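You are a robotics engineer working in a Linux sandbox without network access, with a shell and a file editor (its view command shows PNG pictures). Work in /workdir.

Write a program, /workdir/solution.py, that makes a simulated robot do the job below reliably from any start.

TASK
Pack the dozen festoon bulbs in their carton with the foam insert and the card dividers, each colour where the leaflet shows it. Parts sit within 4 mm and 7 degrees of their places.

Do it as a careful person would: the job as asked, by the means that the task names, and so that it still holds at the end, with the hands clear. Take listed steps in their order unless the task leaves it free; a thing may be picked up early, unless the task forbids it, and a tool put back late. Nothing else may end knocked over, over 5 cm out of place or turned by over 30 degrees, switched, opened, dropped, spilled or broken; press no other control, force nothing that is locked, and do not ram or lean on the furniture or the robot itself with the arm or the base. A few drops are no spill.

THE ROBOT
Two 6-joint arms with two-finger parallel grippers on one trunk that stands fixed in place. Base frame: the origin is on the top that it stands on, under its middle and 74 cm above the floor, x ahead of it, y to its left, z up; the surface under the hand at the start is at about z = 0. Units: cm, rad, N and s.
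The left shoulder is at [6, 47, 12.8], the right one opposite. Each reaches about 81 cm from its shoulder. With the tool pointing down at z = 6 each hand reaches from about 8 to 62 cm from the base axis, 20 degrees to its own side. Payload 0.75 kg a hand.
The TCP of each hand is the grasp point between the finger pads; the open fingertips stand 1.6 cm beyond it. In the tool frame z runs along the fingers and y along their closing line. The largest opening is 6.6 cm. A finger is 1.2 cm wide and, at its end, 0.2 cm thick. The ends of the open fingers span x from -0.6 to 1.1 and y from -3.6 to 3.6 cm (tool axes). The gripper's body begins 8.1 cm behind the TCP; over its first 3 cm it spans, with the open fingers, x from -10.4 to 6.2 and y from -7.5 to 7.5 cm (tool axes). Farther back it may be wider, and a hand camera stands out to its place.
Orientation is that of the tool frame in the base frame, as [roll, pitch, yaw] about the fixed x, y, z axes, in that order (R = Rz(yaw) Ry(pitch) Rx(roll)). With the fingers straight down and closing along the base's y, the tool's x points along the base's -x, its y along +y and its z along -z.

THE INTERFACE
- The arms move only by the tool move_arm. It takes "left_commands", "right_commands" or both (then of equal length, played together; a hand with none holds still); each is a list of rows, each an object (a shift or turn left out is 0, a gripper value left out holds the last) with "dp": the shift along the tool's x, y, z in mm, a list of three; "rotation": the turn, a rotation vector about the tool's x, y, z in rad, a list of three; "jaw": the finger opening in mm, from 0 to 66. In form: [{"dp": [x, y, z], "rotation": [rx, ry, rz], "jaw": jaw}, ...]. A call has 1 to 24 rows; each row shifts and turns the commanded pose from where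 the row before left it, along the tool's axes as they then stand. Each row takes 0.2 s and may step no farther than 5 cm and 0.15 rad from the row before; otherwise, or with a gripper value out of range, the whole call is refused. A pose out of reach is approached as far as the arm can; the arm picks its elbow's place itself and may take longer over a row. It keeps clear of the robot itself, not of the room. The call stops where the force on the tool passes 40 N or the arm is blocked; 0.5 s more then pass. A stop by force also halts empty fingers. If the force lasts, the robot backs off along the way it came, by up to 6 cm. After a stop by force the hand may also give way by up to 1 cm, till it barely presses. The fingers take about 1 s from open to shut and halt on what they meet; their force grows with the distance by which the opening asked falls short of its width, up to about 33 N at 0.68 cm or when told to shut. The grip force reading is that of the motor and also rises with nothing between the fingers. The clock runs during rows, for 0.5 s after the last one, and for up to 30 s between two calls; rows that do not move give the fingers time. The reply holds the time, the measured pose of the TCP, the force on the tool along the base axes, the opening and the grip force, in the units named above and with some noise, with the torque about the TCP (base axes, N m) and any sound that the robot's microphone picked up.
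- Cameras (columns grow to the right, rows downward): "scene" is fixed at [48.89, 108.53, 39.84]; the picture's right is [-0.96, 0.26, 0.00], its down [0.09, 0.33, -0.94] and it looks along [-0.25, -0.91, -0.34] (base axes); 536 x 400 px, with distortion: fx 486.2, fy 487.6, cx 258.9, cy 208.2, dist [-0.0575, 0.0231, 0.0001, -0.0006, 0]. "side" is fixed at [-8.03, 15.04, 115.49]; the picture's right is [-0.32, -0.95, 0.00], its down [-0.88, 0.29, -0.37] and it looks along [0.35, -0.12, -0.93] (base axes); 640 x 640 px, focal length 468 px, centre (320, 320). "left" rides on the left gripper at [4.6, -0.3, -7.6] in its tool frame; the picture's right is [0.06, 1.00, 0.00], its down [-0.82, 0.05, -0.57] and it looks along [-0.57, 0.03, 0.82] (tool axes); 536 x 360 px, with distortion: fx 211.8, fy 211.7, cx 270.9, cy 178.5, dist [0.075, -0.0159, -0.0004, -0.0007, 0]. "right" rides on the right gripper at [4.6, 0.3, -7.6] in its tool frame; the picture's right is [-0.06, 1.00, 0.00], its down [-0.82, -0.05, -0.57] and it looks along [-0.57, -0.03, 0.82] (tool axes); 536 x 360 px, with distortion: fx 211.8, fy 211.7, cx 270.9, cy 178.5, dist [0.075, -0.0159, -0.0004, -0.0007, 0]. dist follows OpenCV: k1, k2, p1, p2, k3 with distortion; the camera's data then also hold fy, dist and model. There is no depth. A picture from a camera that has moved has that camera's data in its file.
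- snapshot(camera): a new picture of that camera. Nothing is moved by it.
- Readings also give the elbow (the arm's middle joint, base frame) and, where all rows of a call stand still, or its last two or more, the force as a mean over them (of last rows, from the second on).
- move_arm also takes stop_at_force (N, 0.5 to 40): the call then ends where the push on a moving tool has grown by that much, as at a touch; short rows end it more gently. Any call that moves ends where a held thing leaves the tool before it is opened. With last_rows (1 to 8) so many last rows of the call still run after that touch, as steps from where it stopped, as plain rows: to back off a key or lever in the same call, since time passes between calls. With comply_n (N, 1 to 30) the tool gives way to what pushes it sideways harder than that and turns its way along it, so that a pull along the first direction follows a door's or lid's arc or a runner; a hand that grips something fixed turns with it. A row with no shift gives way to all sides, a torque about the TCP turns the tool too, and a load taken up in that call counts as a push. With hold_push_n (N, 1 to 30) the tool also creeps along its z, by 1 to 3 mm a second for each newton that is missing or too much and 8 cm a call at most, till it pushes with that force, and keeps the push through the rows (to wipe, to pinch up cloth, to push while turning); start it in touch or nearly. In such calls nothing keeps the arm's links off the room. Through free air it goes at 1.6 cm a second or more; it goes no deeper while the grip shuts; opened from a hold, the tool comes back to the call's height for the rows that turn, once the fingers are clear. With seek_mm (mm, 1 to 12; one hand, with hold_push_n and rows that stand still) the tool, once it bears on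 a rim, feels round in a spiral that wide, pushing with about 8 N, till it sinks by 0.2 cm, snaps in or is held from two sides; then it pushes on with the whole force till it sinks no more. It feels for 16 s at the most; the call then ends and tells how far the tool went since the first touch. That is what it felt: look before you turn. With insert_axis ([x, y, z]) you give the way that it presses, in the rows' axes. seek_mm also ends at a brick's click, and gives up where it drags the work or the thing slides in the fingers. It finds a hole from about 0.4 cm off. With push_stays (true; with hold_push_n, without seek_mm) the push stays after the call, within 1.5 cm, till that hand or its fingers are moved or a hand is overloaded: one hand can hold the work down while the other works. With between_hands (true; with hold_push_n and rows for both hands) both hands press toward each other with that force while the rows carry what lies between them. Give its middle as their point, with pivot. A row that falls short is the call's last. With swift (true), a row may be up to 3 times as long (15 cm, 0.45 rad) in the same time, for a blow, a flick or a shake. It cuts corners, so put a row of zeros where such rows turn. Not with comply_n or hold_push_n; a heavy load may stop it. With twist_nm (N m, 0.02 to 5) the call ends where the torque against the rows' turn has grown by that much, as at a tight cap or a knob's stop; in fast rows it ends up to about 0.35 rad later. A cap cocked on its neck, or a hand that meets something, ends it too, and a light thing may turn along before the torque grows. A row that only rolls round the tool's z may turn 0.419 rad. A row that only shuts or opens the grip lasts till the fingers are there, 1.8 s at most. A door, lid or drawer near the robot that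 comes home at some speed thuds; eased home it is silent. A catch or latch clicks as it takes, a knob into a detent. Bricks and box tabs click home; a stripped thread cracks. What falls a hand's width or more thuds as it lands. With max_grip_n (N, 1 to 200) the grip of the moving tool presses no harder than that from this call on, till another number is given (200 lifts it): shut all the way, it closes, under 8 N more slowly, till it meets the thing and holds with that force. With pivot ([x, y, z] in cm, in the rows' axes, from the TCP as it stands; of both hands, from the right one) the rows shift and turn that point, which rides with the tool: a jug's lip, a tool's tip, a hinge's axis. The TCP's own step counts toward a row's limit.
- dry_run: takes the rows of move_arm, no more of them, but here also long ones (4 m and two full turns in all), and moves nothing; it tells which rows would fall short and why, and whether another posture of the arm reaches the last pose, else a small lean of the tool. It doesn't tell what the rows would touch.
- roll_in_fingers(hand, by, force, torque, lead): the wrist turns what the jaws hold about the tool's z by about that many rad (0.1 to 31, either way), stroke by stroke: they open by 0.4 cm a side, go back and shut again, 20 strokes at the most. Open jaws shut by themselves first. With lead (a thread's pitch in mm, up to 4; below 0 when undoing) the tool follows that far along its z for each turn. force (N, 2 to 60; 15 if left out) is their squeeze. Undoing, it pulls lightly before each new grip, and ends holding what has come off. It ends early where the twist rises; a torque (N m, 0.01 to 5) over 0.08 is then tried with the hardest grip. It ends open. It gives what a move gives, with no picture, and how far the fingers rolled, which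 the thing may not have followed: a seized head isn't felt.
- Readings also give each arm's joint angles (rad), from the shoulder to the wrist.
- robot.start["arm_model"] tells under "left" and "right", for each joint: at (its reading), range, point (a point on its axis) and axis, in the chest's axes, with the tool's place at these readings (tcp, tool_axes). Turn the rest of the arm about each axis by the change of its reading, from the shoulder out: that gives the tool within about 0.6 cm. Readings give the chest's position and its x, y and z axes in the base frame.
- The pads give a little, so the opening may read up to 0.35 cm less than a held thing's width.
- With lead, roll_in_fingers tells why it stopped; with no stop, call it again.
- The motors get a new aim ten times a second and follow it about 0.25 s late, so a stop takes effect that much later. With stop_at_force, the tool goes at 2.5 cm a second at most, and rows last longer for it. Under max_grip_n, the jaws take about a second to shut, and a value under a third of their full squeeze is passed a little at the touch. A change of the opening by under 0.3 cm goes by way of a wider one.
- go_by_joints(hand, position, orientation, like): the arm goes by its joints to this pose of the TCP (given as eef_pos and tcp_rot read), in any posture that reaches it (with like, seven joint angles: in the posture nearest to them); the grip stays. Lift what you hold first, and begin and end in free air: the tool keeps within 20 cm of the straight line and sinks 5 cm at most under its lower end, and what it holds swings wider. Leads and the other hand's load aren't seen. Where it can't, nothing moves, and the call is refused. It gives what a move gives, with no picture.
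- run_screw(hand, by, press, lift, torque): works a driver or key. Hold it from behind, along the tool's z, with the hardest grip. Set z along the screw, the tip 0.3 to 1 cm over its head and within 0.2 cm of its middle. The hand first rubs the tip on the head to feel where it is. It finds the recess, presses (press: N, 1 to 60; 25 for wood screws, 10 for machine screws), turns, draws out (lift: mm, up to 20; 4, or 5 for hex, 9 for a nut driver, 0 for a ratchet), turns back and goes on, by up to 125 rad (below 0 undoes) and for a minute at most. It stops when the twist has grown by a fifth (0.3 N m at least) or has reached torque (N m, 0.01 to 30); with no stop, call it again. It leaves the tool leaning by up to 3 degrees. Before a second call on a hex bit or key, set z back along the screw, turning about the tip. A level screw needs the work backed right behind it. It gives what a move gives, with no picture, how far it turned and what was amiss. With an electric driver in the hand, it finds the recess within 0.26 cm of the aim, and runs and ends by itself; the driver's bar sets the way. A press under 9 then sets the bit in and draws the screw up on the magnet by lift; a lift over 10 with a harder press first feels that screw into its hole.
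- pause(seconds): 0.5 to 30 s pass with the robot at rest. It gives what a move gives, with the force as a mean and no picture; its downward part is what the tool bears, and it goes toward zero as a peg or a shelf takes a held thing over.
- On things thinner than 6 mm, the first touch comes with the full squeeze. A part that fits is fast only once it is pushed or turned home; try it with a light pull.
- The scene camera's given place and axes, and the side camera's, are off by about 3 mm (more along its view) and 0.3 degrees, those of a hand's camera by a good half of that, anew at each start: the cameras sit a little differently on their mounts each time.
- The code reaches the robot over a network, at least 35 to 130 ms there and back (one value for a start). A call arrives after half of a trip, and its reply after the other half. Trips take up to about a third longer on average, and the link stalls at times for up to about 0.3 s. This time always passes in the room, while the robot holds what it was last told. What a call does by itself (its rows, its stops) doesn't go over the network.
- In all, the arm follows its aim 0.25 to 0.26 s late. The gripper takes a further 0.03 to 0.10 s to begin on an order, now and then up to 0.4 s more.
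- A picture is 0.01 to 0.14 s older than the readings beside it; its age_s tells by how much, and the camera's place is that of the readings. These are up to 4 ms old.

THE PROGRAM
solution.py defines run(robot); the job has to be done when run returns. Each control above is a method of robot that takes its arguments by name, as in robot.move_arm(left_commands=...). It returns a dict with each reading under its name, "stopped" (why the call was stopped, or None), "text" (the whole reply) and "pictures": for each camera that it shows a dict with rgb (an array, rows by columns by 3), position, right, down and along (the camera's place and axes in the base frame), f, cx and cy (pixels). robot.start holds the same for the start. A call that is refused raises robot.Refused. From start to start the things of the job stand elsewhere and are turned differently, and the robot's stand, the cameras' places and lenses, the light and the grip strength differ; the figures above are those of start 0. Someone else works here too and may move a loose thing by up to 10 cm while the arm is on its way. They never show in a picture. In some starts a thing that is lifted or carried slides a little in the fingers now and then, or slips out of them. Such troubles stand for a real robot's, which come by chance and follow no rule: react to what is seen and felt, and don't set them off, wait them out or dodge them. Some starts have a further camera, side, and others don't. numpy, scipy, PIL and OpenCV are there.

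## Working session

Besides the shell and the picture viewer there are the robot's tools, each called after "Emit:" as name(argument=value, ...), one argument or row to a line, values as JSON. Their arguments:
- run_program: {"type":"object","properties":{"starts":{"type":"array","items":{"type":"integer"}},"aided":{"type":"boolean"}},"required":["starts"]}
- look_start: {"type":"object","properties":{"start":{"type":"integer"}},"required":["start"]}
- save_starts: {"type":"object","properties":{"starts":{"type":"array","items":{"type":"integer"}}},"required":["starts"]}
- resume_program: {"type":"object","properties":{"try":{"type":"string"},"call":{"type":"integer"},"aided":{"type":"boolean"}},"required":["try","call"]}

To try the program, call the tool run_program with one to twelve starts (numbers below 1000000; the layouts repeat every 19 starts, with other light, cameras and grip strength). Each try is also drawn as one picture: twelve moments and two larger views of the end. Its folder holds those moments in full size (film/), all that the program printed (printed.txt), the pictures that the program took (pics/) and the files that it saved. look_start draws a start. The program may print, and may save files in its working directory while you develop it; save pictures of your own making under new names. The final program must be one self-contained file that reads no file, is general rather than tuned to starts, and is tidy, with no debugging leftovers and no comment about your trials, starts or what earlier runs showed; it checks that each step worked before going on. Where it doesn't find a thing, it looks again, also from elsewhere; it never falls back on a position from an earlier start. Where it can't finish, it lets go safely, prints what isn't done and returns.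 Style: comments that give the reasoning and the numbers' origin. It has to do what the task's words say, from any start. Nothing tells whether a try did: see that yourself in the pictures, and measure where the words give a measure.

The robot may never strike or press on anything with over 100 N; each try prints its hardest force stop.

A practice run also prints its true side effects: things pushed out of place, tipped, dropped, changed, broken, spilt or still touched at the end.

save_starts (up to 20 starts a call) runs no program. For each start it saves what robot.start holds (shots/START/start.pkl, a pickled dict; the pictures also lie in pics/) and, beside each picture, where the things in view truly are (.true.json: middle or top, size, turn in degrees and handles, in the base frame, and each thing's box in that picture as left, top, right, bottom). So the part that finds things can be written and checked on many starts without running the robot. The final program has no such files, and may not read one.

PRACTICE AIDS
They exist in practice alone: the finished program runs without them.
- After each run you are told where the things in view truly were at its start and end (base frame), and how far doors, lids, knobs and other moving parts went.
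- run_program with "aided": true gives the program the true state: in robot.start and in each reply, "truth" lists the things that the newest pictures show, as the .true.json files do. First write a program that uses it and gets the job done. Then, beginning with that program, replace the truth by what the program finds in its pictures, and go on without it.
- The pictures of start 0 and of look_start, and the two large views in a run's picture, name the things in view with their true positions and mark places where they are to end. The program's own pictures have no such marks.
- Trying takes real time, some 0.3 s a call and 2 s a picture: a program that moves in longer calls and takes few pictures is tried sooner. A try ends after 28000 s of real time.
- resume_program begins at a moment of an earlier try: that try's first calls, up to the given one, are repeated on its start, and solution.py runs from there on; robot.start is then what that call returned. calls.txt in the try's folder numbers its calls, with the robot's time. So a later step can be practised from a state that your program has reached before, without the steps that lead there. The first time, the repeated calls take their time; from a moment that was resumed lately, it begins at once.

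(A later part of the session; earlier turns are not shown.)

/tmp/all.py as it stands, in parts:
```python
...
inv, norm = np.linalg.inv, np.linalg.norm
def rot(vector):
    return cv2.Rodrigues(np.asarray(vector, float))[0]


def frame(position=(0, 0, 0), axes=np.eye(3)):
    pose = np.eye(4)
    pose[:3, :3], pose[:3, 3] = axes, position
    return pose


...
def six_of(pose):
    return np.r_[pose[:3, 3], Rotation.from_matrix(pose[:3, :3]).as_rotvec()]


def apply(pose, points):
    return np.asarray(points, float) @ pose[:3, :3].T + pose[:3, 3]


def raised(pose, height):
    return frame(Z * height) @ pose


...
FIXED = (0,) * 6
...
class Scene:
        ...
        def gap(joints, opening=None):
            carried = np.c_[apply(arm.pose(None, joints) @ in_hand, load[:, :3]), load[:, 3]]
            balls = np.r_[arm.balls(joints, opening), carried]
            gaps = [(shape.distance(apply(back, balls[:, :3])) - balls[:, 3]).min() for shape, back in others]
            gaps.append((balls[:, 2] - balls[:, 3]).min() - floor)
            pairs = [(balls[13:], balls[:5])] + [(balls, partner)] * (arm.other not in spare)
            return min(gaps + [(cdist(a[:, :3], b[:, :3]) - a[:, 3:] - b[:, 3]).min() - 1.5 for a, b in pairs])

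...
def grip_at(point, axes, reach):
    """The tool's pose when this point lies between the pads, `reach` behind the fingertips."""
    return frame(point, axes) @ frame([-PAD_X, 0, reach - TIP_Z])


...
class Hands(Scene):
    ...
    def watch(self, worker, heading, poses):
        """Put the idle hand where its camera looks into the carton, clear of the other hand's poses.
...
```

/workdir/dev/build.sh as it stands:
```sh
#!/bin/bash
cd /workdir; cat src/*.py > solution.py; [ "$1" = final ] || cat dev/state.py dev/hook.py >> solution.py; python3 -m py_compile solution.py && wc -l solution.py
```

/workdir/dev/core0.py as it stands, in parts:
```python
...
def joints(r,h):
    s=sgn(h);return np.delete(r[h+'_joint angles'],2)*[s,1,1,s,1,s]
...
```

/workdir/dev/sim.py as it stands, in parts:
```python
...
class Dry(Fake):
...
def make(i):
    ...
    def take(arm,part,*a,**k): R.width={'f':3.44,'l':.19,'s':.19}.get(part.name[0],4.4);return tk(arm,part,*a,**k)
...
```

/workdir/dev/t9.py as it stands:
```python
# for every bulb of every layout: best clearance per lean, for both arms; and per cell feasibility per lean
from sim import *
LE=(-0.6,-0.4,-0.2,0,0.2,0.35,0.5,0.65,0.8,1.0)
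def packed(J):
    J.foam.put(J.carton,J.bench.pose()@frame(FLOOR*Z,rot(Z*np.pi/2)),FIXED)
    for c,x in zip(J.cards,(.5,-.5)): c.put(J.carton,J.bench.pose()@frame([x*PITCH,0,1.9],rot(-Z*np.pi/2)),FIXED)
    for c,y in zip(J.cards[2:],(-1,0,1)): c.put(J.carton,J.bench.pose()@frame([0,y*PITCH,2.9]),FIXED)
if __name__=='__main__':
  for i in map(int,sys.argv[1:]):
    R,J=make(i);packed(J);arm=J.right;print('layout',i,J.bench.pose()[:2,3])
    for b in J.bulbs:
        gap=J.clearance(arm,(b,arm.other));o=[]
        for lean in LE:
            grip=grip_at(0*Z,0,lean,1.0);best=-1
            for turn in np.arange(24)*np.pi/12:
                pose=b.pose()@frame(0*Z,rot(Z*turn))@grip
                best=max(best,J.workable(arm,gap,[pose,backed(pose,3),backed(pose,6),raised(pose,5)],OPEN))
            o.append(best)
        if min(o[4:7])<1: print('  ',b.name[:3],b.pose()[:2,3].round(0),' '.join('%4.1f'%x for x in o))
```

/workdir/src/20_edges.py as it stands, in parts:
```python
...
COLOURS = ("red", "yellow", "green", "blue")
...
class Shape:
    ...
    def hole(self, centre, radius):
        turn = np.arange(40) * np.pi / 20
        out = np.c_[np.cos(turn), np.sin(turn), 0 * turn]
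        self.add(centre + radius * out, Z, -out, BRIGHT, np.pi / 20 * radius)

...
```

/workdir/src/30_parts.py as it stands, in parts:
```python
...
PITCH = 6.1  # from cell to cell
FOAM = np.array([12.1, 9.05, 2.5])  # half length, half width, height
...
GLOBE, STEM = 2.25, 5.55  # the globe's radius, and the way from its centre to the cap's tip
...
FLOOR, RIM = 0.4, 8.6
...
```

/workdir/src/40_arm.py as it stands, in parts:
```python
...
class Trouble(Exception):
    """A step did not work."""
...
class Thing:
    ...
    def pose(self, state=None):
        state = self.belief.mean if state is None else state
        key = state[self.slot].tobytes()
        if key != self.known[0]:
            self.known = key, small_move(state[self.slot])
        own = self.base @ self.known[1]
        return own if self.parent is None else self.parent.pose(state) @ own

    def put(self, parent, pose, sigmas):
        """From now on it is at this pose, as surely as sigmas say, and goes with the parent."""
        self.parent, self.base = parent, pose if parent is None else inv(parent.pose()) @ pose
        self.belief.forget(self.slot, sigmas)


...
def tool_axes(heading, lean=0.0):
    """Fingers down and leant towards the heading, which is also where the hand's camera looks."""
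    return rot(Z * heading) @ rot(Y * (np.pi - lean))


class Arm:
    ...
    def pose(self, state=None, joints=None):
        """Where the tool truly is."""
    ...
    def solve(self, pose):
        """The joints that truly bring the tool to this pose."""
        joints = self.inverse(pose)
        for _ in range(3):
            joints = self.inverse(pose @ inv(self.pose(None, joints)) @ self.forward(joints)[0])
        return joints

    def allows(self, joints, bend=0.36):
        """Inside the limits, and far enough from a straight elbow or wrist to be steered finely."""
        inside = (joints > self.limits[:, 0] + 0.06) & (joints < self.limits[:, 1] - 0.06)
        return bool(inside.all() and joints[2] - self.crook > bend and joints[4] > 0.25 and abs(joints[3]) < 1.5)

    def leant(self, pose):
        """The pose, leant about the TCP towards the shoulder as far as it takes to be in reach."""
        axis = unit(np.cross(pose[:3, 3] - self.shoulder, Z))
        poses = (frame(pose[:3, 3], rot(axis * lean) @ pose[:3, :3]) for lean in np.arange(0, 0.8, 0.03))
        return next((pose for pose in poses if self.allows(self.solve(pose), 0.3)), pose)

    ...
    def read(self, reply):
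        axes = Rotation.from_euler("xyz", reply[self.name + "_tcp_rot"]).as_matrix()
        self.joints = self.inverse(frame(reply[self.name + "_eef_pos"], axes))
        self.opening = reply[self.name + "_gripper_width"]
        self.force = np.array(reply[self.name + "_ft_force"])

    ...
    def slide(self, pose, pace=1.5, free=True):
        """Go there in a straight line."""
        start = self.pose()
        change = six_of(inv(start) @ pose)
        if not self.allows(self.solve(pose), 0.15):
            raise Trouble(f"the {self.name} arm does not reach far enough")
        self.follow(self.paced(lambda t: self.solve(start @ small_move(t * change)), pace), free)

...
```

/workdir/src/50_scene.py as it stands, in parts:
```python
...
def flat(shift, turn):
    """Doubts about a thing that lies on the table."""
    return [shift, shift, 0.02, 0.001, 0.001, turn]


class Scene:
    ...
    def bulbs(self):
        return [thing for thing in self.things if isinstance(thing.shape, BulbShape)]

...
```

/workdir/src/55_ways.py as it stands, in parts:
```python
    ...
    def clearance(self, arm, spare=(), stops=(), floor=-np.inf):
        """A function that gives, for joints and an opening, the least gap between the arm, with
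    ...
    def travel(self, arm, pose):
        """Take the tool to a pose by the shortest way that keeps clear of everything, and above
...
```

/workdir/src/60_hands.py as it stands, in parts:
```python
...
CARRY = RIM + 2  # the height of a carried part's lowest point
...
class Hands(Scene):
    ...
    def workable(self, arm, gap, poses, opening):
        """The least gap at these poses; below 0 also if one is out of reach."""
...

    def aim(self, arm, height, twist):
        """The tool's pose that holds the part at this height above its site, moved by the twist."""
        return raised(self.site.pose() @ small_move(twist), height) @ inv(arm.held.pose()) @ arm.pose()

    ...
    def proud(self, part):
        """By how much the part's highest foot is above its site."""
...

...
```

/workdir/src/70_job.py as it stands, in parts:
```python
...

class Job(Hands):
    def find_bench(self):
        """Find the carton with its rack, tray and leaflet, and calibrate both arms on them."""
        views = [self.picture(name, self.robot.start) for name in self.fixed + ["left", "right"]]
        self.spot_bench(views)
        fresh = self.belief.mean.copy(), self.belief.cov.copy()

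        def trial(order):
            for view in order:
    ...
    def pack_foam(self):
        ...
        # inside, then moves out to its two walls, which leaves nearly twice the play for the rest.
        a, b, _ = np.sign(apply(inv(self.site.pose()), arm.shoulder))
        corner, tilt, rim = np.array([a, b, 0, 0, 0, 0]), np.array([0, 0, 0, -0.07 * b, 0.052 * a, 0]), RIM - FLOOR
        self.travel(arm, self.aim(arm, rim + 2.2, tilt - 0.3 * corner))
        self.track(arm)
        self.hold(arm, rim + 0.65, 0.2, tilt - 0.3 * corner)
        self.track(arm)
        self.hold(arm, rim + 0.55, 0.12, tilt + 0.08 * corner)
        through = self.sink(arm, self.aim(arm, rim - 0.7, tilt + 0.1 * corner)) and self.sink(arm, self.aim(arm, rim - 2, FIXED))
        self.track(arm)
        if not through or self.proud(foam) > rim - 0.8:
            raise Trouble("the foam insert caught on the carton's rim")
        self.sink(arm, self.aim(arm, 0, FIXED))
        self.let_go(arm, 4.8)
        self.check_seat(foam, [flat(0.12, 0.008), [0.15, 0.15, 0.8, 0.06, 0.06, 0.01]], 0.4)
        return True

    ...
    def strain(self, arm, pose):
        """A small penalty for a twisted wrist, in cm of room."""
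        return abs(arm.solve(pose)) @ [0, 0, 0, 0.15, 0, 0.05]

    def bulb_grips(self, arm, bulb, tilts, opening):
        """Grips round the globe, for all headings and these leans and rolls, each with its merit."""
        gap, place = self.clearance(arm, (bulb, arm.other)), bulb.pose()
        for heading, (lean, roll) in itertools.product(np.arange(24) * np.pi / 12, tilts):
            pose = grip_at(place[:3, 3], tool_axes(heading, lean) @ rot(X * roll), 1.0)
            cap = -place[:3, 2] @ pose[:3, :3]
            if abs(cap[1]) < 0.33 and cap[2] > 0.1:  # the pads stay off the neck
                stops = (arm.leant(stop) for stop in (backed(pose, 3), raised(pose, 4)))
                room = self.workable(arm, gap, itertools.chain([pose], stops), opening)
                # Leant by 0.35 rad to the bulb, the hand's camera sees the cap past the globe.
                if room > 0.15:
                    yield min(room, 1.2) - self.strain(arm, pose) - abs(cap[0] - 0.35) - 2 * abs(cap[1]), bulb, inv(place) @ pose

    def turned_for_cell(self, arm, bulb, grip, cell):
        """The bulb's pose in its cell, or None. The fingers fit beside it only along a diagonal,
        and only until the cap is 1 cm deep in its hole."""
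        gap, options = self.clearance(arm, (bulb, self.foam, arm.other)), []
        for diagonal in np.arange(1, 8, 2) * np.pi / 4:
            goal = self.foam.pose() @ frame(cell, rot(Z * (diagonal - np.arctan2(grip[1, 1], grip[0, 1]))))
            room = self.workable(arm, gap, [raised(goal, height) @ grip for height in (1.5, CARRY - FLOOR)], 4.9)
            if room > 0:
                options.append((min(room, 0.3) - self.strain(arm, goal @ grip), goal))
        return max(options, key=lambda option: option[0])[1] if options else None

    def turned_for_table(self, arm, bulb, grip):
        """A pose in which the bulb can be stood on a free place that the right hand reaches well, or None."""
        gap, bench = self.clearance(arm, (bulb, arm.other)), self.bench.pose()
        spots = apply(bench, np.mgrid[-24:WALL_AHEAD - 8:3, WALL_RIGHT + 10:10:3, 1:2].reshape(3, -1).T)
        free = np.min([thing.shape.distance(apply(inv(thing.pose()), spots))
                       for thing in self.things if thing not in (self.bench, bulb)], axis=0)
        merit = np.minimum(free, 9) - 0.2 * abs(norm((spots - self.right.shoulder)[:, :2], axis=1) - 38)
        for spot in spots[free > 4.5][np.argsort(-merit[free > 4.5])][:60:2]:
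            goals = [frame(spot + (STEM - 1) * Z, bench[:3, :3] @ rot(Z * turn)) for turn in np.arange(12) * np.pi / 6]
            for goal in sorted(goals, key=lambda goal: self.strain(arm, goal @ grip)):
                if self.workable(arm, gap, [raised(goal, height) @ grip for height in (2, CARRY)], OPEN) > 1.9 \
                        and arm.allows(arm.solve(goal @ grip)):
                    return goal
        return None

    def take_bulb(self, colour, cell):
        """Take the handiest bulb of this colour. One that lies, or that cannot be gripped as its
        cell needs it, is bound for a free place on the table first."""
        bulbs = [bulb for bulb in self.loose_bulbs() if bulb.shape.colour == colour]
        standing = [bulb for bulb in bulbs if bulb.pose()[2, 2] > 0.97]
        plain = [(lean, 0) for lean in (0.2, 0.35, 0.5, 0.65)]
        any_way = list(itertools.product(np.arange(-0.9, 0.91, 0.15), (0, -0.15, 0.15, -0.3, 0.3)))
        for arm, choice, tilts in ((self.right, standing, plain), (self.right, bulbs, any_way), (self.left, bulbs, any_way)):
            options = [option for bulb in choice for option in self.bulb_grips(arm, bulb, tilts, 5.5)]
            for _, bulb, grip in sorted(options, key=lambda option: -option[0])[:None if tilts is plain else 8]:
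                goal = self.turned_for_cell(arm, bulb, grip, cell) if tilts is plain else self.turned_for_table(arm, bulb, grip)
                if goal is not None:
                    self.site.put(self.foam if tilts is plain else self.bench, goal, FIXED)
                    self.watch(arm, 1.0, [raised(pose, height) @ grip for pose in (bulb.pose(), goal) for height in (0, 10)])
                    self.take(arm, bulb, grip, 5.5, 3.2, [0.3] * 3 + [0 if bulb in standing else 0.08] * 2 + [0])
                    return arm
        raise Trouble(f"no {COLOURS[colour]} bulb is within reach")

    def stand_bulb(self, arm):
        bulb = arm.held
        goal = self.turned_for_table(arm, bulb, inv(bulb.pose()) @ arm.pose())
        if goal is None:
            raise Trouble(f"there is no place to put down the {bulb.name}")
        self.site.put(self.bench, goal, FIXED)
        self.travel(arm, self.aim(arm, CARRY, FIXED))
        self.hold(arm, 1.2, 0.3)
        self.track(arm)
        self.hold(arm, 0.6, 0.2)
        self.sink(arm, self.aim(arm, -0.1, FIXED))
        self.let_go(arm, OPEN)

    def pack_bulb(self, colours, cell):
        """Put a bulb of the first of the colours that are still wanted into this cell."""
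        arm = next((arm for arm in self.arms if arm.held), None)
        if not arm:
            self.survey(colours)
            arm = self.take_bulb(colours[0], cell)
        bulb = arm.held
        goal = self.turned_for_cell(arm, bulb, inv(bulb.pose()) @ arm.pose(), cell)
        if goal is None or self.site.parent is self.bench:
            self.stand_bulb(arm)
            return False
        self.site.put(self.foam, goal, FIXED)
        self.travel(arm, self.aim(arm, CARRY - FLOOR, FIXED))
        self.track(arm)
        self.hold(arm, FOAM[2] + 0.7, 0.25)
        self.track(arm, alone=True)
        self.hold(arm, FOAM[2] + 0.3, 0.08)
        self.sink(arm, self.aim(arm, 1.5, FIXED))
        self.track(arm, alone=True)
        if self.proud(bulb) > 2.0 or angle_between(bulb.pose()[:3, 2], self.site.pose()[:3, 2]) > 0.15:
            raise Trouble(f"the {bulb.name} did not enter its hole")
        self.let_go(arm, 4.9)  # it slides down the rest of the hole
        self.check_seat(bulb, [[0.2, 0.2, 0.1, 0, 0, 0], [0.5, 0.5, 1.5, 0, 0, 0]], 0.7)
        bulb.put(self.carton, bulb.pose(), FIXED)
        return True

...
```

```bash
""","""        try:
            r=f(self,*a,**k)
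            if name=='sink' and not r: log('BLOCKED')
            if name=='check_seat': log('SEAT',a[0].name,_s6(inv(self.site.pose())@a[0].pose()))
            return r
""")
s=s.replace("""    r=_fit(self,views,things,*a,**k)
""","""    if _LAST.get('n')!=_N[0]: _LAST['n']=_N[0];open(f'st/{_N[0]}.z','wb').write(dump_state(self))
    r=_fit(self,views,things,*a,**k)
""")
s=s.replace("_fit=Scene.fit\n",'''_fit=Scene.fit
_os.makedirs('st',exist_ok=True)
''')
s=s.replace("def run(robot):\n    R=_Robot(robot)\n","def run(robot):\n    R=_Robot(robot);_pk.dump(dict(robot.start),open('start.pkl','wb'))\n")
s=s.replace("f'st/{_N[0]}.z'","f'st{_N[0]}.z'").replace("_os.makedirs('st',exist_ok=True)\n","")
s=s.replace("_steer=Arm.steer","""_track=Job.track
def _t(self,arm,*a,**k):
    p=arm.held;b=inv(arm.pose())@p.pose();r=_track(self,arm,*a,**k);d=inv(arm.pose())@p.pose()@inv(b)
    log('TRACK' if norm(d[:3,3])<.25 and norm(six_of(d)[3:])<.04 else 'SLID',p.name,'%.2f'%r,_s6(d),'proud %.2f'%self.proud(p));return r
Job.track=_t
_steer=Arm.steer""")
open('dev/hook.py','w').write(s)
open('dev/state.py','w').write('''

import pickle as _pk, zlib as _zl
def _fixed_things(J): return [J.left,J.right,J.left.camera,J.right.camera,J.left.fingers,J.right.fingers,J.feet,J.bench,J.carton,J.tray,J.rack,*J.cards,J.leaflet,J.foam,J.site,*[J.cameras[n] for n in J.fixed]]
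def dump_state(J):
    A=_fixed_things(J)+J.bulbs;ix=lambda t:None if t is None else A.index(t);k=np.flatnonzero(np.diag(J.belief.cov))
    return _zl.compress(_pk.dumps(dict(mean=J.belief.mean,k=k,cov=J.belief.cov[np.ix_(k,k)],things=[ix(t) for t in J.things],
      arms=[(a.joints,a.aim,a.bias,a.opening,ix(a.held)) for a in J.arms],all=[(ix(t.parent),t.base,t.slot,getattr(t.shape,'colour',None)) for t in A[2:]])))
def load_state(J,z):
    d=_pk.loads(_zl.decompress(z));A=_fixed_things(J)
    for p,b,s,c in d['all'][len(A)-2:]: A.append(Thing(J.belief,COLOURS[c]+' bulb',BulbShape(c)));A[-1].seen_from=25
    for t,(p,b,s,c) in zip(A[2:],d['all']): t.parent,t.base,t.slot=None if p is None else A[p],b,s
    for a,(q,aim,bias,w,h) in zip(J.arms,d['arms']): a.joints,a.aim,a.bias,a.opening,a.held=q,aim,bias,w,None if h is None else A[h]
    J.things=[A[k] for k in d['things']];J.belief.mean=d['mean'];J.belief.cov=np.zeros((len(d['mean']),)*2);J.belief.cov[np.ix_(d['k'],d['k'])]=d['cov']
''')
s=open('dev/build.sh').read().replace("cat dev/hook.py","cat dev/state.py dev/hook.py");open('dev/build.sh','w').write(s)
s=open('dev/lib1.py').read()
s+='''exec(open('/workdir/dev/state.py').read())
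def at(run,n):
    """the job just before the fit at call n of a run, and the views taken for it"""
    d=glob.glob(f'/workdir/runs/{run}')[0];R=Fake(0);R.start=pickle.load(open(d+'/start.pkl','rb'));J=Job(R);load_state(J,open(f'{d}/st{n}.z','rb').read());V=[]
    while (fs:=glob.glob(f'{d}/pics/{n:03d}_*.png')) and n:
        name=fs[0].split('_')[-1][:-4];V.insert(0,J.picture(name,{'pictures':{name:loadpic(fs[0])}}));n-=1
    return J,V
'''
open('dev/lib1.py','w').write(s)
s=open('dev/sim.py').read()
s=s.replace("J.fit=lambda views,things,least=0:","J.find_foam=lambda:0;J.fit=lambda views,things:").replace(";J.bulbs.append(b)","")
s=s.replace("        b=J.add(COLOURS","        if p[2]<3: ax=rot(Z*{5:LY5,13:LY13}[i%19])@rot(Y*LYING);p=p+1.65*ax[:,2]\n        b=J.add(COLOURS").replace("def make(i):","LY5,LY13=0,1.57\ndef make(i):")
s=s[:s.index("if __name__")]+'''if __name__=='__main__':
  for i in map(int,sys.argv[1:]):
    R,J=make(i);t=time.time();J.survey=lambda w:0;sb=J.stand_bulb
    J.stand_bulb=lambda arm:(sb(arm),print(i,'stand',arm.name,J.site.pose()[:2,3].round()))
    for what,*st in J.steps(J.read_chart(0)):
        try: J.persist(*st,tries=3)
        except Trouble as e: print(i,'FAILED',what,e)
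    print(i,'done',R.n,R.rows,'%.0f s'%(time.time()-t),flush=True)
'''
open('dev/sim.py','w').write(s)
EOF
cd dev; python3 - <<'EOF'
from g import *
for i in (5,13):
    print([t for t in truth(i) if t['tilt']>20])
EOF
export OMP_NUM_THREADS=1; (python3 sim.py 0 5 > /tmp/a.txt 2>&1 & python3 sim.py 8 13 > /tmp/b.txt 2>&1; wait); cat /tmp/a.txt /tmp/b.txt
```

```text
[{'name': 'red festoon bulb', 'centre': [21.6, -46.5, 1.9], 'size': [4.5, 4.5, 7.8], 'yaw': 125.0, 'tilt': 79, 'foot_top_z': [-1.5, 5.2]}]
[{'name': 'red festoon bulb', 'centre': [7.9, -32.2, 1.9], 'size': [4.5, 4.5, 7.8], 'yaw': 31.0, 'tilt': 79, 'foot_top_z': [-1.9, 5.7]}]
Trying again: the yellow bulb did not enter its hole.
Trying again: the yellow bulb did not enter its hole.
Trying again: the yellow bulb did not enter its hole.
0 FAILED a yellow bulb no success in 3 tries
0 stand right [ 43. -48.]
0 stand right [ 43. -48.]
0 stand right [ 43. -48.]
0 FAILED a yellow bulb no success in 3 tries
0 done 483 2616 103 s
Trying again: the short divider caught on the carton's rim.
Trying again: the yellow bulb did not enter its hole.
Trying again: the yellow bulb did not enter its hole.
Trying again: the yellow bulb did not enter its hole.
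5 FAILED a yellow bulb no success in 3 tries
5 stand right [ 45. -54.]
5 stand right [ 45. -54.]
Trying again: the yellow bulb did not enter its hole.
5 FAILED a yellow bulb no success in 3 tries
5 stand right [ 45. -54.]
5 stand right [ 45. -54.]
5 stand right [ 45. -54.]
5 FAILED a green bulb no success in 3 tries
5 done 520 2724 134 s
Trying again: the red bulb did not enter its hole.
Trying again: the red bulb did not enter its hole.
Trying again: the red bulb did not enter its hole.
8 FAILED a red bulb no success in 3 tries
8 stand right [ 15. -11.]
8 stand right [ 15. -11.]
8 stand right [ 15. -11.]
8 FAILED a green bulb no success in 3 tries
8 done 536 2709 96 s
Trying again: the short divider caught on the carton's rim.
Trying again: the short divider caught on the carton's rim.
Trying again: the short divider caught on the carton's rim.
13 FAILED a short divider no success in 3 tries
Trying again: the short divider is out of reach.
Trying again: the short divider is out of reach.
Trying again: the short divider is out of reach.
13 FAILED a short divider no success in 3 tries
13 stand left [12. -9.]
Trying again: the yellow bulb did not enter its hole.
Trying again: the yellow bulb did not enter its hole.
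13 stand right [ 48. -54.]
13 done 469 2624 39 s
```

```bash
cd /workdir/dev; sed -i 's/^def make(i):/Arm.lag=lambda *a:0\ndef make(i):/' sim.py; export OMP_NUM_THREADS=1; (python3 sim.py 0 5 15 14 > /tmp/a.txt 2>&1 & python3 sim.py 8 13 9 17 > /tmp/b.txt 2>&1; wait); cat /tmp/a.txt /tmp/b.txt
```

```text
0 stand right [ 43. -48.]
0 stand right [ 43. -48.]
0 stand right [ 43. -48.]
0 FAILED a yellow bulb no success in 3 tries
0 done 422 2583 81 s
5 stand right [ 45. -54.]
5 stand right [12. -9.]
5 stand right [12. -9.]
5 stand right [12. -9.]
5 FAILED a green bulb no success in 3 tries
5 done 464 2723 108 s
15 stand right [ 42. -58.]
15 done 469 2771 49 s
14 stand right [ 45. -53.]
14 done 430 2624 61 s
8 stand right [ 42. -59.]
8 stand right [ 42. -59.]
8 stand right [ 42. -59.]
8 FAILED a green bulb no success in 3 tries
8 done 477 2688 79 s
Trying again: the right arm does not reach far enough.
Trying again: the right arm does not reach far enough.
Trying again: the right arm does not reach far enough.
13 FAILED a red bulb no success in 3 tries
Trying again: the right arm does not reach far enough.
Trying again: the right arm does not reach far enough.
Trying again: the right arm does not reach far enough.
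13 FAILED a blue bulb no success in 3 tries
Trying again: the right arm does not reach far enough.
Trying again: the right arm does not reach far enough.
Trying again: the right arm does not reach far enough.
13 FAILED a green bulb no success in 3 tries
13 done 429 2428 41 s
9 stand right [12. -9.]
9 stand right [12. -9.]
9 stand right [12. -9.]
9 FAILED a yellow bulb no success in 3 tries
9 stand right [ 42. -54.]
9 done 459 2714 95 s
17 stand right [12. -9.]
17 stand right [12. -9.]
17 stand right [12. -9.]
17 FAILED a green bulb no success in 3 tries
17 done 444 2573 106 s
```

```bash
cd /workdir/dev; cat > t12.py <<'EOF'
from t9 import *
R,J=make(0);packed(J);arm=J.right;b=J.bulbs[0];gap=J.clearance(arm,(b,J.foam,arm.other))
for row,col in itertools.product((1,0,-1),(1.5,.5,-1.5)):
    s=''
    for d in(1,3,-3,-1):
        for lean in(0,.2,.35,.5):
            P=J.bench.pose()@grip_at([row*PITCH,col*PITCH,FLOOR+STEM+1.5],tool_axes(d*np.pi/4,lean),1);q=arm.solve(P)
            s+='%5.2f%s'%(gap(q,4.9),' ' if arm.allows(q) and arm.allows(arm.solve(raised(P,8.7))) else '*')
        s+='|'
    print('%2d %4.1f'%(row,col),s)
EOF
python3 t12.py; cd ..; grep -B3 -A1 "jaw \[(4.9" runs/011_start0/log.txt | grep -E "jaw|steer" | cut -c1-80 | tr '\n' ';' | cut -c1-600;  grep -A3 "lower right 1.9" runs/011_start0/log.txt | grep "steer 1" | cut -c1-80
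```

```text
 1  1.5 -0.12*-0.12*-0.08* 0.08*|-0.12*-0.07*-0.09*-0.11*|-0.02*-0.42*-0.27*-0.72*|-0.08*-0.11*-0.11*-0.12*|
 1  0.5 -0.07* 0.14* 0.15* 0.08 |-0.12*-0.12*-0.08*-0.14*|-0.11*-0.10*-0.11*-0.45*|-0.11*-0.09*-0.11*-0.09*|
 1 -1.5 -0.03 -0.13 -0.07 -0.13 |-0.03 -0.13 -0.07 -0.13 |-0.03*-0.13*-0.07*-0.17*|-0.03  0.14  0.15  0.08 |
 0  1.5 -0.10*-0.10* 0.15* 0.08*|-0.10*-0.11*-0.10*-0.10*|-0.10*-0.09*-0.09*-0.46*|-0.11*-0.11*-0.07*-0.01*|
 0  0.5 -0.10* 0.23* 0.15  0.08 |-0.08* 0.23* 0.15* 0.08*| 0.09*-0.11*-0.12*-0.11*|-0.05*-0.12*-0.09*-0.11*|
 0 -1.5 -0.03 -0.13 -0.07 -0.13 |-0.03 -0.13 -0.07 -0.13 |-0.03  0.14  0.15  0.08*|-0.03  0.14  0.15  0.08 |
-1  1.5 -0.44*-0.12*-0.07*-0.13 |-0.43*-0.12*-0.11* 0.08*|-0.36*-0.11*-0.66*-0.53*|-0.38*-0.16*-0.13*-0.12*|
-1  0.5 -0.03*-0.13 -0.07 -0.13 |-0.03* 0.14* 0.15  0.08 |-0.03*-0.13*-0.49*-0.36*|-0.03*-0.13*-0.14*-0.26*|
-1 -1.5 -0.03 -0.13 -0.07 -0.13 |-0.03 -0.13 -0.07 -0.13 |-0.03  0.14  0.15  0.08*|-0.03 -0.13 -0.07 -0.13 |
370 jaw [(4.94, 0.0)];407 jaw [(4.94, 0.1)];476 jaw [(4.91, 0.0)];608 jaw [(4.9, 0.1)];645 jaw [(4.91, 0.1)];735 jaw [(4.93, 0.0)];
367 steer 1 miss [0.05 -0.04 -0.15] max 0.16 F [-4.3 -9.2 0.5]
404 steer 1 miss [0.01 0. -0.07] max 0.07 F [0.1 0.5 2.1]
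439 steer 1 miss [0.03 0.03 -0.1 ] max 0.11 F [-2.1 -1.8 1.2]
473 steer 1 miss [0.04 0. -0.01] max 0.04 F [-1. -2.1 2. ]
521 steer 1 miss [-0.09 -0.02 -0.19] max 0.21 F [-2. -7.7 1.7]
564 steer 1 miss [-0.06 -0.06 -0.15] max 0.17 F [-1.1 -0.8 2.1]
604 steer 1 miss [0.07 0.11 -0.04] max 0.14 F [-3.3 -6. 0.5]
641 steer 1 miss [0.07 0.08 -0.08] max 0.13 F [-1.6 -3.2 1.3]
688 steer 1 miss [-0.03 0.05 -0.12] max 0.13 F [0. 0.7 4. ]
730 steer 1 miss [0.01 0.17 0.14] max 0.22 F [0.6 0.8 2.5]
769 steer 1 miss [-0.01 0.04 0.11] max 0.12 F [-0.7 -2.5 0.8]
```

```bash
cd /workdir; python3 - <<'EOF'
s=open('src/70_job.py').read()
old=s[s.index("    def turned_for_cell"):s.index("    def turned_for_table")]
new='''    def turned_for_cell(self, arm, bulb, grip, cell):
        """The bulb's pose in its cell, or None, and how far above that the fingers have to let go.
        They fit beside it only along a diagonal, and only until the cap is about 1 cm in its hole."""
        gap, options = self.clearance(arm, (bulb, self.foam, arm.other)), [(np.inf, None, None)]
        for diagonal in np.arange(1, 8, 2) * np.pi / 4:
            goal = self.foam.pose() @ frame(cell, rot(Z * (diagonal - np.arctan2(grip[1, 1], grip[0, 1]))))
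            for height in (6, 1.85, 1.7, 1.55, 1.4):
                if self.workable(arm, gap, [raised(goal, height) @ grip], 4.9) < 0:
                    break
                if height < 2:
                    options.append((height + self.strain(arm, goal @ grip), goal, height))
        return min(options, key=lambda option: option[0])[1:]

'''
s=s.replace(old,new)
s=s.replace("goal = self.turned_for_cell(arm, bulb, grip, cell) if","goal = self.turned_for_cell(arm, bulb, grip, cell)[0] if")
s=s.replace("goal = self.turned_for_cell(arm, bulb, inv(","goal, height = self.turned_for_cell(arm, bulb, inv(")
s=s.replace("self.aim(arm, 1.5, FIXED)","self.aim(arm, height, FIXED)").replace("self.proud(bulb) > 2.0","self.proud(bulb) > FOAM[2] - 0.25")
s=s.replace("self.travel(arm, self.aim(arm, CARRY - FLOOR, FIXED))","self.travel(arm, arm.leant(self.aim(arm, CARRY - FLOOR, FIXED)))")
s=s.replace(", FIXED))","))").replace("flat(0.12, 0.008)","flat(0.12, 0.008)")
open('src/70_job.py','w').write(s)
s=open('src/60_hands.py').read()
s=s.replace("def aim(self, arm, height, twist):","def aim(self, arm, height, twist=FIXED):")
open('src/60_hands.py','w').write(s)
s=open('dev/sim.py').read()
s=s.replace("J.survey=lambda w:0;","J.survey=lambda w:0;import traceback;lib1.print=lambda *a:print(i,*a,[f.name for f in traceback.extract_tb(sys.exc_info()[2])]);").replace("tries=3","tries=2")
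open('dev/sim.py','w').write(s)
EOF
cd dev; export OMP_NUM_THREADS=1; (python3 sim.py 0 5  > /tmp/a.txt 2>&1 & python3 sim.py 13 17 > /tmp/b.txt 2>&1; wait); cat /tmp/a.txt /tmp/b.txt
```

```text
0 stand right [ 43. -48.]
0 stand right [ 43. -48.]
0 FAILED a yellow bulb no success in 2 tries
0 done 402 2461 76 s
5 stand right [ 45. -54.]
5 done 433 2543 50 s
13 Trying again: the right arm does not reach far enough. ['persist', 'pack_bulb', '<lambda>', 'stand_bulb', 'sink', 'slide']
13 Trying again: the right arm does not reach far enough. ['persist', 'pack_bulb', '<lambda>', 'stand_bulb', 'sink', 'slide']
13 FAILED a red bulb no success in 2 tries
13 Trying again: the right arm does not reach far enough. ['persist', 'pack_bulb', '<lambda>', 'stand_bulb', 'sink', 'slide']
13 Trying again: the right arm does not reach far enough. ['persist', 'pack_bulb', '<lambda>', 'stand_bulb', 'sink', 'slide']
13 FAILED a blue bulb no success in 2 tries
13 Trying again: the right arm does not reach far enough. ['persist', 'pack_bulb', '<lambda>', 'stand_bulb', 'sink', 'slide']
13 Trying again: the right arm does not reach far enough. ['persist', 'pack_bulb', '<lambda>', 'stand_bulb', 'sink', 'slide']
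13 FAILED a green bulb no success in 2 tries
13 done 408 2299 45 s
17 done 414 2424 40 s
```

```bash
cd /workdir; python3 - <<'EOF'
s=open('src/40_arm.py').read()
old=s[s.index("    def allows("):s.index("    def leant")]
new='''    def allows(self, joints, margin=1.0):
        """Inside the limits, and far enough from a straight elbow or wrist to be steered finely.
        Plans keep the whole margin, so that corrections can use part of it."""
        room = np.r_[joints - self.limits[:, 0], self.limits[:, 1] - joints, 1.7 - abs(joints[3])].min()
        return bool(min(room / 0.12, (joints[2] - self.crook) / 0.36, joints[4] / 0.3) > margin)

'''
s=s.replace(old,new).replace("self.allows(self.solve(pose), 0.3)","self.allows(self.solve(pose), 0.8)").replace("self.allows(self.solve(pose), 0.15)","self.allows(self.solve(pose), 0.3)")
open('src/40_arm.py','w').write(s)
s=open('src/70_job.py').read()
s=s.replace("(6, 1.85, 1.7, 1.55, 1.4)","(3.3, 1.9, 1.75, 1.6, 1.45)")
open('src/70_job.py','w').write(s)
EOF
cd dev; cat > t12.py <<'EOF'
from t9 import *
for i in (0,1):
  R,J=make(i);packed(J);b=J.bulbs[0]
  for row,col in ((1,1.5),(1,-1.5),(-1,1.5),(-1,.5),(-1,-1.5)):
    s=''
    for arm in (J.right,J.left):
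      for lean in(0.05,.2,.35,.5,.65,.8):
        g=grip_at(0*Z,tool_axes(0,lean),1);goal,h=J.turned_for_cell(arm,b,g,[col*PITCH,-row*PITCH,STEM])
        s+='    -    ' if h is None else ' %.2f(%2d)'%(h,round(six_of(goal)[5]/np.pi*4))
      s+='|'
    print('%2d %4.1f'%(row,col),s)
EOF
python3 t12.py
```

```text
 1  1.5     -        -        -        -     1.60( 1) 1.60( 1)| 1.45( 1) 1.45( 1) 1.45( 1) 1.45( 1) 1.60( 1) 1.60( 1)|
 1 -1.5  1.45(-1) 1.45(-1) 1.45(-1) 1.45(-1) 1.60(-1) 1.60(-1)|    -        -     1.45(-1) 1.45(-1) 1.60(-1) 1.60(-1)|
-1  1.5     -        -        -        -     1.60( 3) 1.60( 3)| 1.45( 3) 1.45( 3) 1.45( 3) 1.45( 3) 1.60( 3)    -    |
-1  0.5  1.45( 3) 1.45( 3) 1.45( 3) 1.45( 3) 1.60( 3) 1.60( 3)| 1.45(-3) 1.45(-3) 1.45(-3) 1.45( 3) 1.60(-3) 1.60(-3)|
-1 -1.5  1.45(-3) 1.45(-3) 1.45(-3) 1.45(-3)    -        -    | 1.45(-3) 1.45(-3) 1.45(-3) 1.45(-3) 1.60(-3) 1.60(-3)|
 1  1.5     -        -        -        -     1.60( 1) 1.60( 1)| 1.45( 1) 1.45( 1) 1.45( 1) 1.45( 1) 1.60( 1) 1.60( 1)|
 1 -1.5  1.45(-1) 1.45(-1) 1.45(-1) 1.45(-1) 1.60(-1) 1.60(-1)|    -        -        -     1.45(-1) 1.60(-1) 1.60(-1)|
-1  1.5     -        -        -        -        -        -    | 1.75(-1) 1.90(-1)    -        -        -        -    |
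-1  0.5     -     1.90( 1) 1.45( 3) 1.45( 3) 1.60( 3) 1.60( 3)| 1.45(-3) 1.45(-3) 1.45(-3) 1.45(-3) 1.60(-3) 1.60(-3)|
-1 -1.5  1.45(-3) 1.90( 1)    -        -        -        -    |    -     1.45(-3) 1.45(-3) 1.45(-3) 1.60(-3) 1.60(-3)|
```

```bash
cd /workdir/dev; cat > t12.py <<'EOF'
from t9 import *
for i in (0,1,8):
  R,J=make(i);packed(J);b=J.bulbs[0];arm=J.right
  for row,col in ((1,1.5),(0,1.5),(-1,1.5),(-1,-1.5)):
    s=''
    for roll in (0,-.2,.2):
      for lean in(-.2,0.05,.2,.35,.5,.65):
        g=grip_at(0*Z,tool_axes(0,lean)@rot(X*roll),1);goal,h=J.turned_for_cell(arm,b,g,[col*PITCH,-row*PITCH,STEM])
        s+='   -   ' if h is None else ' %.1f/%2d'%(h,round(six_of(goal)[5]/np.pi*4))
      s+='|'
    print('%2d %4.1f'%(row,col),s)
EOF
python3 t12.py
```

```text
 1  1.5    -      -      -      -      -    1.6/ 1|   -      -      -      -    1.9/ 1   -   |   -      -      -      -      -      -   |
 0  1.5    -      -      -      -    1.4/ 1 1.6/ 1|   -      -      -    1.9/ 1 1.9/ 1   -   |   -      -      -      -    1.9/ 1   -   |
-1  1.5    -      -      -      -      -    1.6/ 3|   -      -      -    1.9/ 1 1.9/ 1   -   | 1.8/-3   -      -    1.9/ 3 1.9/ 3   -   |
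-1 -1.5  1.4/ 1 1.4/-3 1.4/-3 1.4/-3 1.4/-3   -   | 1.8/ 3 1.6/ 3 1.8/ 3 1.9/ 3 1.9/-3   -   | 1.8/-1 1.6/-1 1.8/-1 1.9/-1 1.9/-1   -   |
 1  1.5    -      -      -      -      -    1.6/ 1|   -      -      -      -      -      -   |   -      -      -      -      -      -   |
 0  1.5    -      -      -      -    1.4/ 1 1.6/ 1|   -      -      -      -    1.9/ 1   -   |   -      -      -      -      -      -   |
-1  1.5    -      -      -      -      -      -   |   -      -      -    1.9/ 1 1.9/ 1   -   |   -      -      -      -      -      -   |
-1 -1.5  1.4/ 1 1.4/-3 1.9/ 1   -      -      -   | 1.8/ 3 1.6/ 3 1.8/ 3 1.9/ 3 1.9/ 3   -   | 1.8/-1 1.6/-1 1.8/-1 1.9/-1 1.9/-1   -   |
 1  1.5    -      -    1.4/ 1 1.4/ 1 1.4/ 1 1.6/ 1| 1.8/-1 1.6/-1   -    1.9/ 1 1.9/ 1   -   |   -    1.6/ 3 1.8/ 3 1.9/ 1 1.9/ 1   -   |
 0  1.5  1.4/-1 1.4/ 1 1.4/ 1 1.4/ 1 1.4/ 1 1.6/ 1| 1.8/-1 1.6/ 1 1.8/ 1 1.9/ 1 1.9/ 1   -   | 1.8/ 3 1.6/ 3 1.8/ 3 1.9/ 1 1.9/ 1   -   |
-1  1.5  1.4/-1 1.4/ 3 1.4/ 3 1.4/ 3 1.4/ 3 1.6/ 3|   -    1.6/ 1 1.8/ 1 1.9/ 1 1.9/ 1   -   | 1.8/-3 1.6/-3 1.8/-3 1.9/ 3 1.9/ 3   -   |
-1 -1.5  1.4/ 1 1.8/ 1 1.9/ 1   -      -      -   | 1.8/ 3 1.6/ 3 1.8/ 3 1.9/ 3 1.9/-3   -   | 1.8/-1 1.6/-1 1.8/-1 1.9/-1 1.9/-1   -   |
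```

```bash
cd /workdir; python3 - <<'EOF'
s=open('src/70_job.py').read()
old=s[s.index("        plain = [(lean, 0)"):s.index("    def stand_bulb")]
new='''        plain = list(itertools.product((0.2, 0.35, 0.5, 0.65), [0]))
        rolled = list(itertools.product((-0.2, 0.05, 0.2, 0.35, 0.5), (0, -0.1, 0.1, -0.2, 0.2)))
        any_way = list(itertools.product(np.arange(-0.9, 0.91, 0.15), (0, -0.15, 0.15, -0.3, 0.3)))
        for arm, tilts, drop in ((self.right, plain, 1.65), (self.right, rolled, 2), (self.right, any_way, 0), (self.left, any_way, 0)):
            if drop:
                tilts = [tilt for tilt in tilts if self.turned_for_cell(arm, globe_grip(0 * Z, 0, *tilt), cell)[1] < drop]
            options = [option for bulb in (standing if drop else bulbs) for option in self.bulb_grips(arm, bulb, tilts, 5.5)]
            for _, bulb, grip in sorted(options, key=lambda option: -option[0])[:8]:
                goal = self.turned_for_cell(arm, grip, cell)[0] if drop else self.turned_for_table(arm, bulb, grip)
                if goal is not None:
                    self.site.put(self.foam if drop else self.bench, goal, FIXED)
                    self.watch(arm, 1.0, [raised(pose, height) @ grip for pose in (bulb.pose(), goal) for height in (0, 10)])
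                    self.take(arm, bulb, grip, 5.5, 3.2, [0.3] * 3 + [0 if bulb in standing else 0.08] * 2 + [0])
                    return arm
        raise Trouble(f"no {COLOURS[colour]} bulb is within reach")

'''
s=s.replace(old,new)
s=s.replace("def turned_for_cell(self, arm, bulb, grip, cell)","def turned_for_cell(self, arm, grip, cell)").replace("self.turned_for_cell(arm, bulb, inv(","self.turned_for_cell(arm, inv(")
s=s.replace("        gap, options = self.clearance(arm, (bulb, self.foam, arm.other)), [(np.inf, None, None)]\n","""        in_cell = [bulb for bulb in self.bulbs if norm((bulb.pose()[:3, 3] - apply(self.foam.pose(), cell))[:2]) < 3]
        gap, options = self.clearance(arm, (*in_cell, self.foam, arm.other)), [(np.inf, None, np.inf)]
""")
s=s.replace("grip_at(place[:3, 3], tool_axes(heading, lean) @ rot(X * roll), 1.0)","globe_grip(place[:3, 3], heading, lean, roll)")
s=s.replace("class Job(Hands):","""def globe_grip(centre, heading, lean, roll):
    return grip_at(centre, tool_axes(heading, lean) @ rot(X * roll), 1.0)


class Job(Hands):""")
import re
s=re.sub(r"\.put\((self\.\w+), (plan\[1\]|goal|bulb\.pose\(\))\)\n",r".put(\1, \2, FIXED)\n",s)
open('src/70_job.py','w').write(s)
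EOF
cd dev; export OMP_NUM_THREADS=1; (python3 sim.py 0 1 2 3 4 5 6 7 8 9  > /tmp/a.txt 2>&1 & python3 sim.py 10 11 12 13 14 15 16 17 18 > /tmp/b.txt 2>&1; wait); cat /tmp/a.txt /tmp/b.txt
```

```text
0 done 384 2333 33 s
1 Trying again: no green bulb is within reach. ['persist', 'pack_bulb', 'take_bulb']
1 Trying again: no green bulb is within reach. ['persist', 'pack_bulb', 'take_bulb']
1 FAILED a green bulb no success in 2 tries
1 done 368 2231 29 s
2 done 392 2400 31 s
3 done 417 2423 44 s
4 done 410 2404 40 s
5 stand right [ 45. -54.]
5 done 435 2582 53 s
6 done 381 2254 37 s
7 done 414 2397 55 s
8 done 446 2565 61 s
9 done 412 2469 45 s
10 done 417 2478 44 s
11 done 387 2407 36 s
12 done 388 2416 31 s
13 stand right [12. -9.]
13 done 434 2557 45 s
14 done 412 2456 41 s
15 done 446 2538 57 s
16 done 418 2521 47 s
17 done 414 2445 54 s
18 done 422 2505 52 s
```

```bash
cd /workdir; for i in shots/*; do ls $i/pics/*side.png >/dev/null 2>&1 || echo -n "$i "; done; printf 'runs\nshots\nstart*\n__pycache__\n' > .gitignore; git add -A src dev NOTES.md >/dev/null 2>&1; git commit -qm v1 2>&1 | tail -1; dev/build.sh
```

```text
bash: line 94: git: command not found
1774 solution.py
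```

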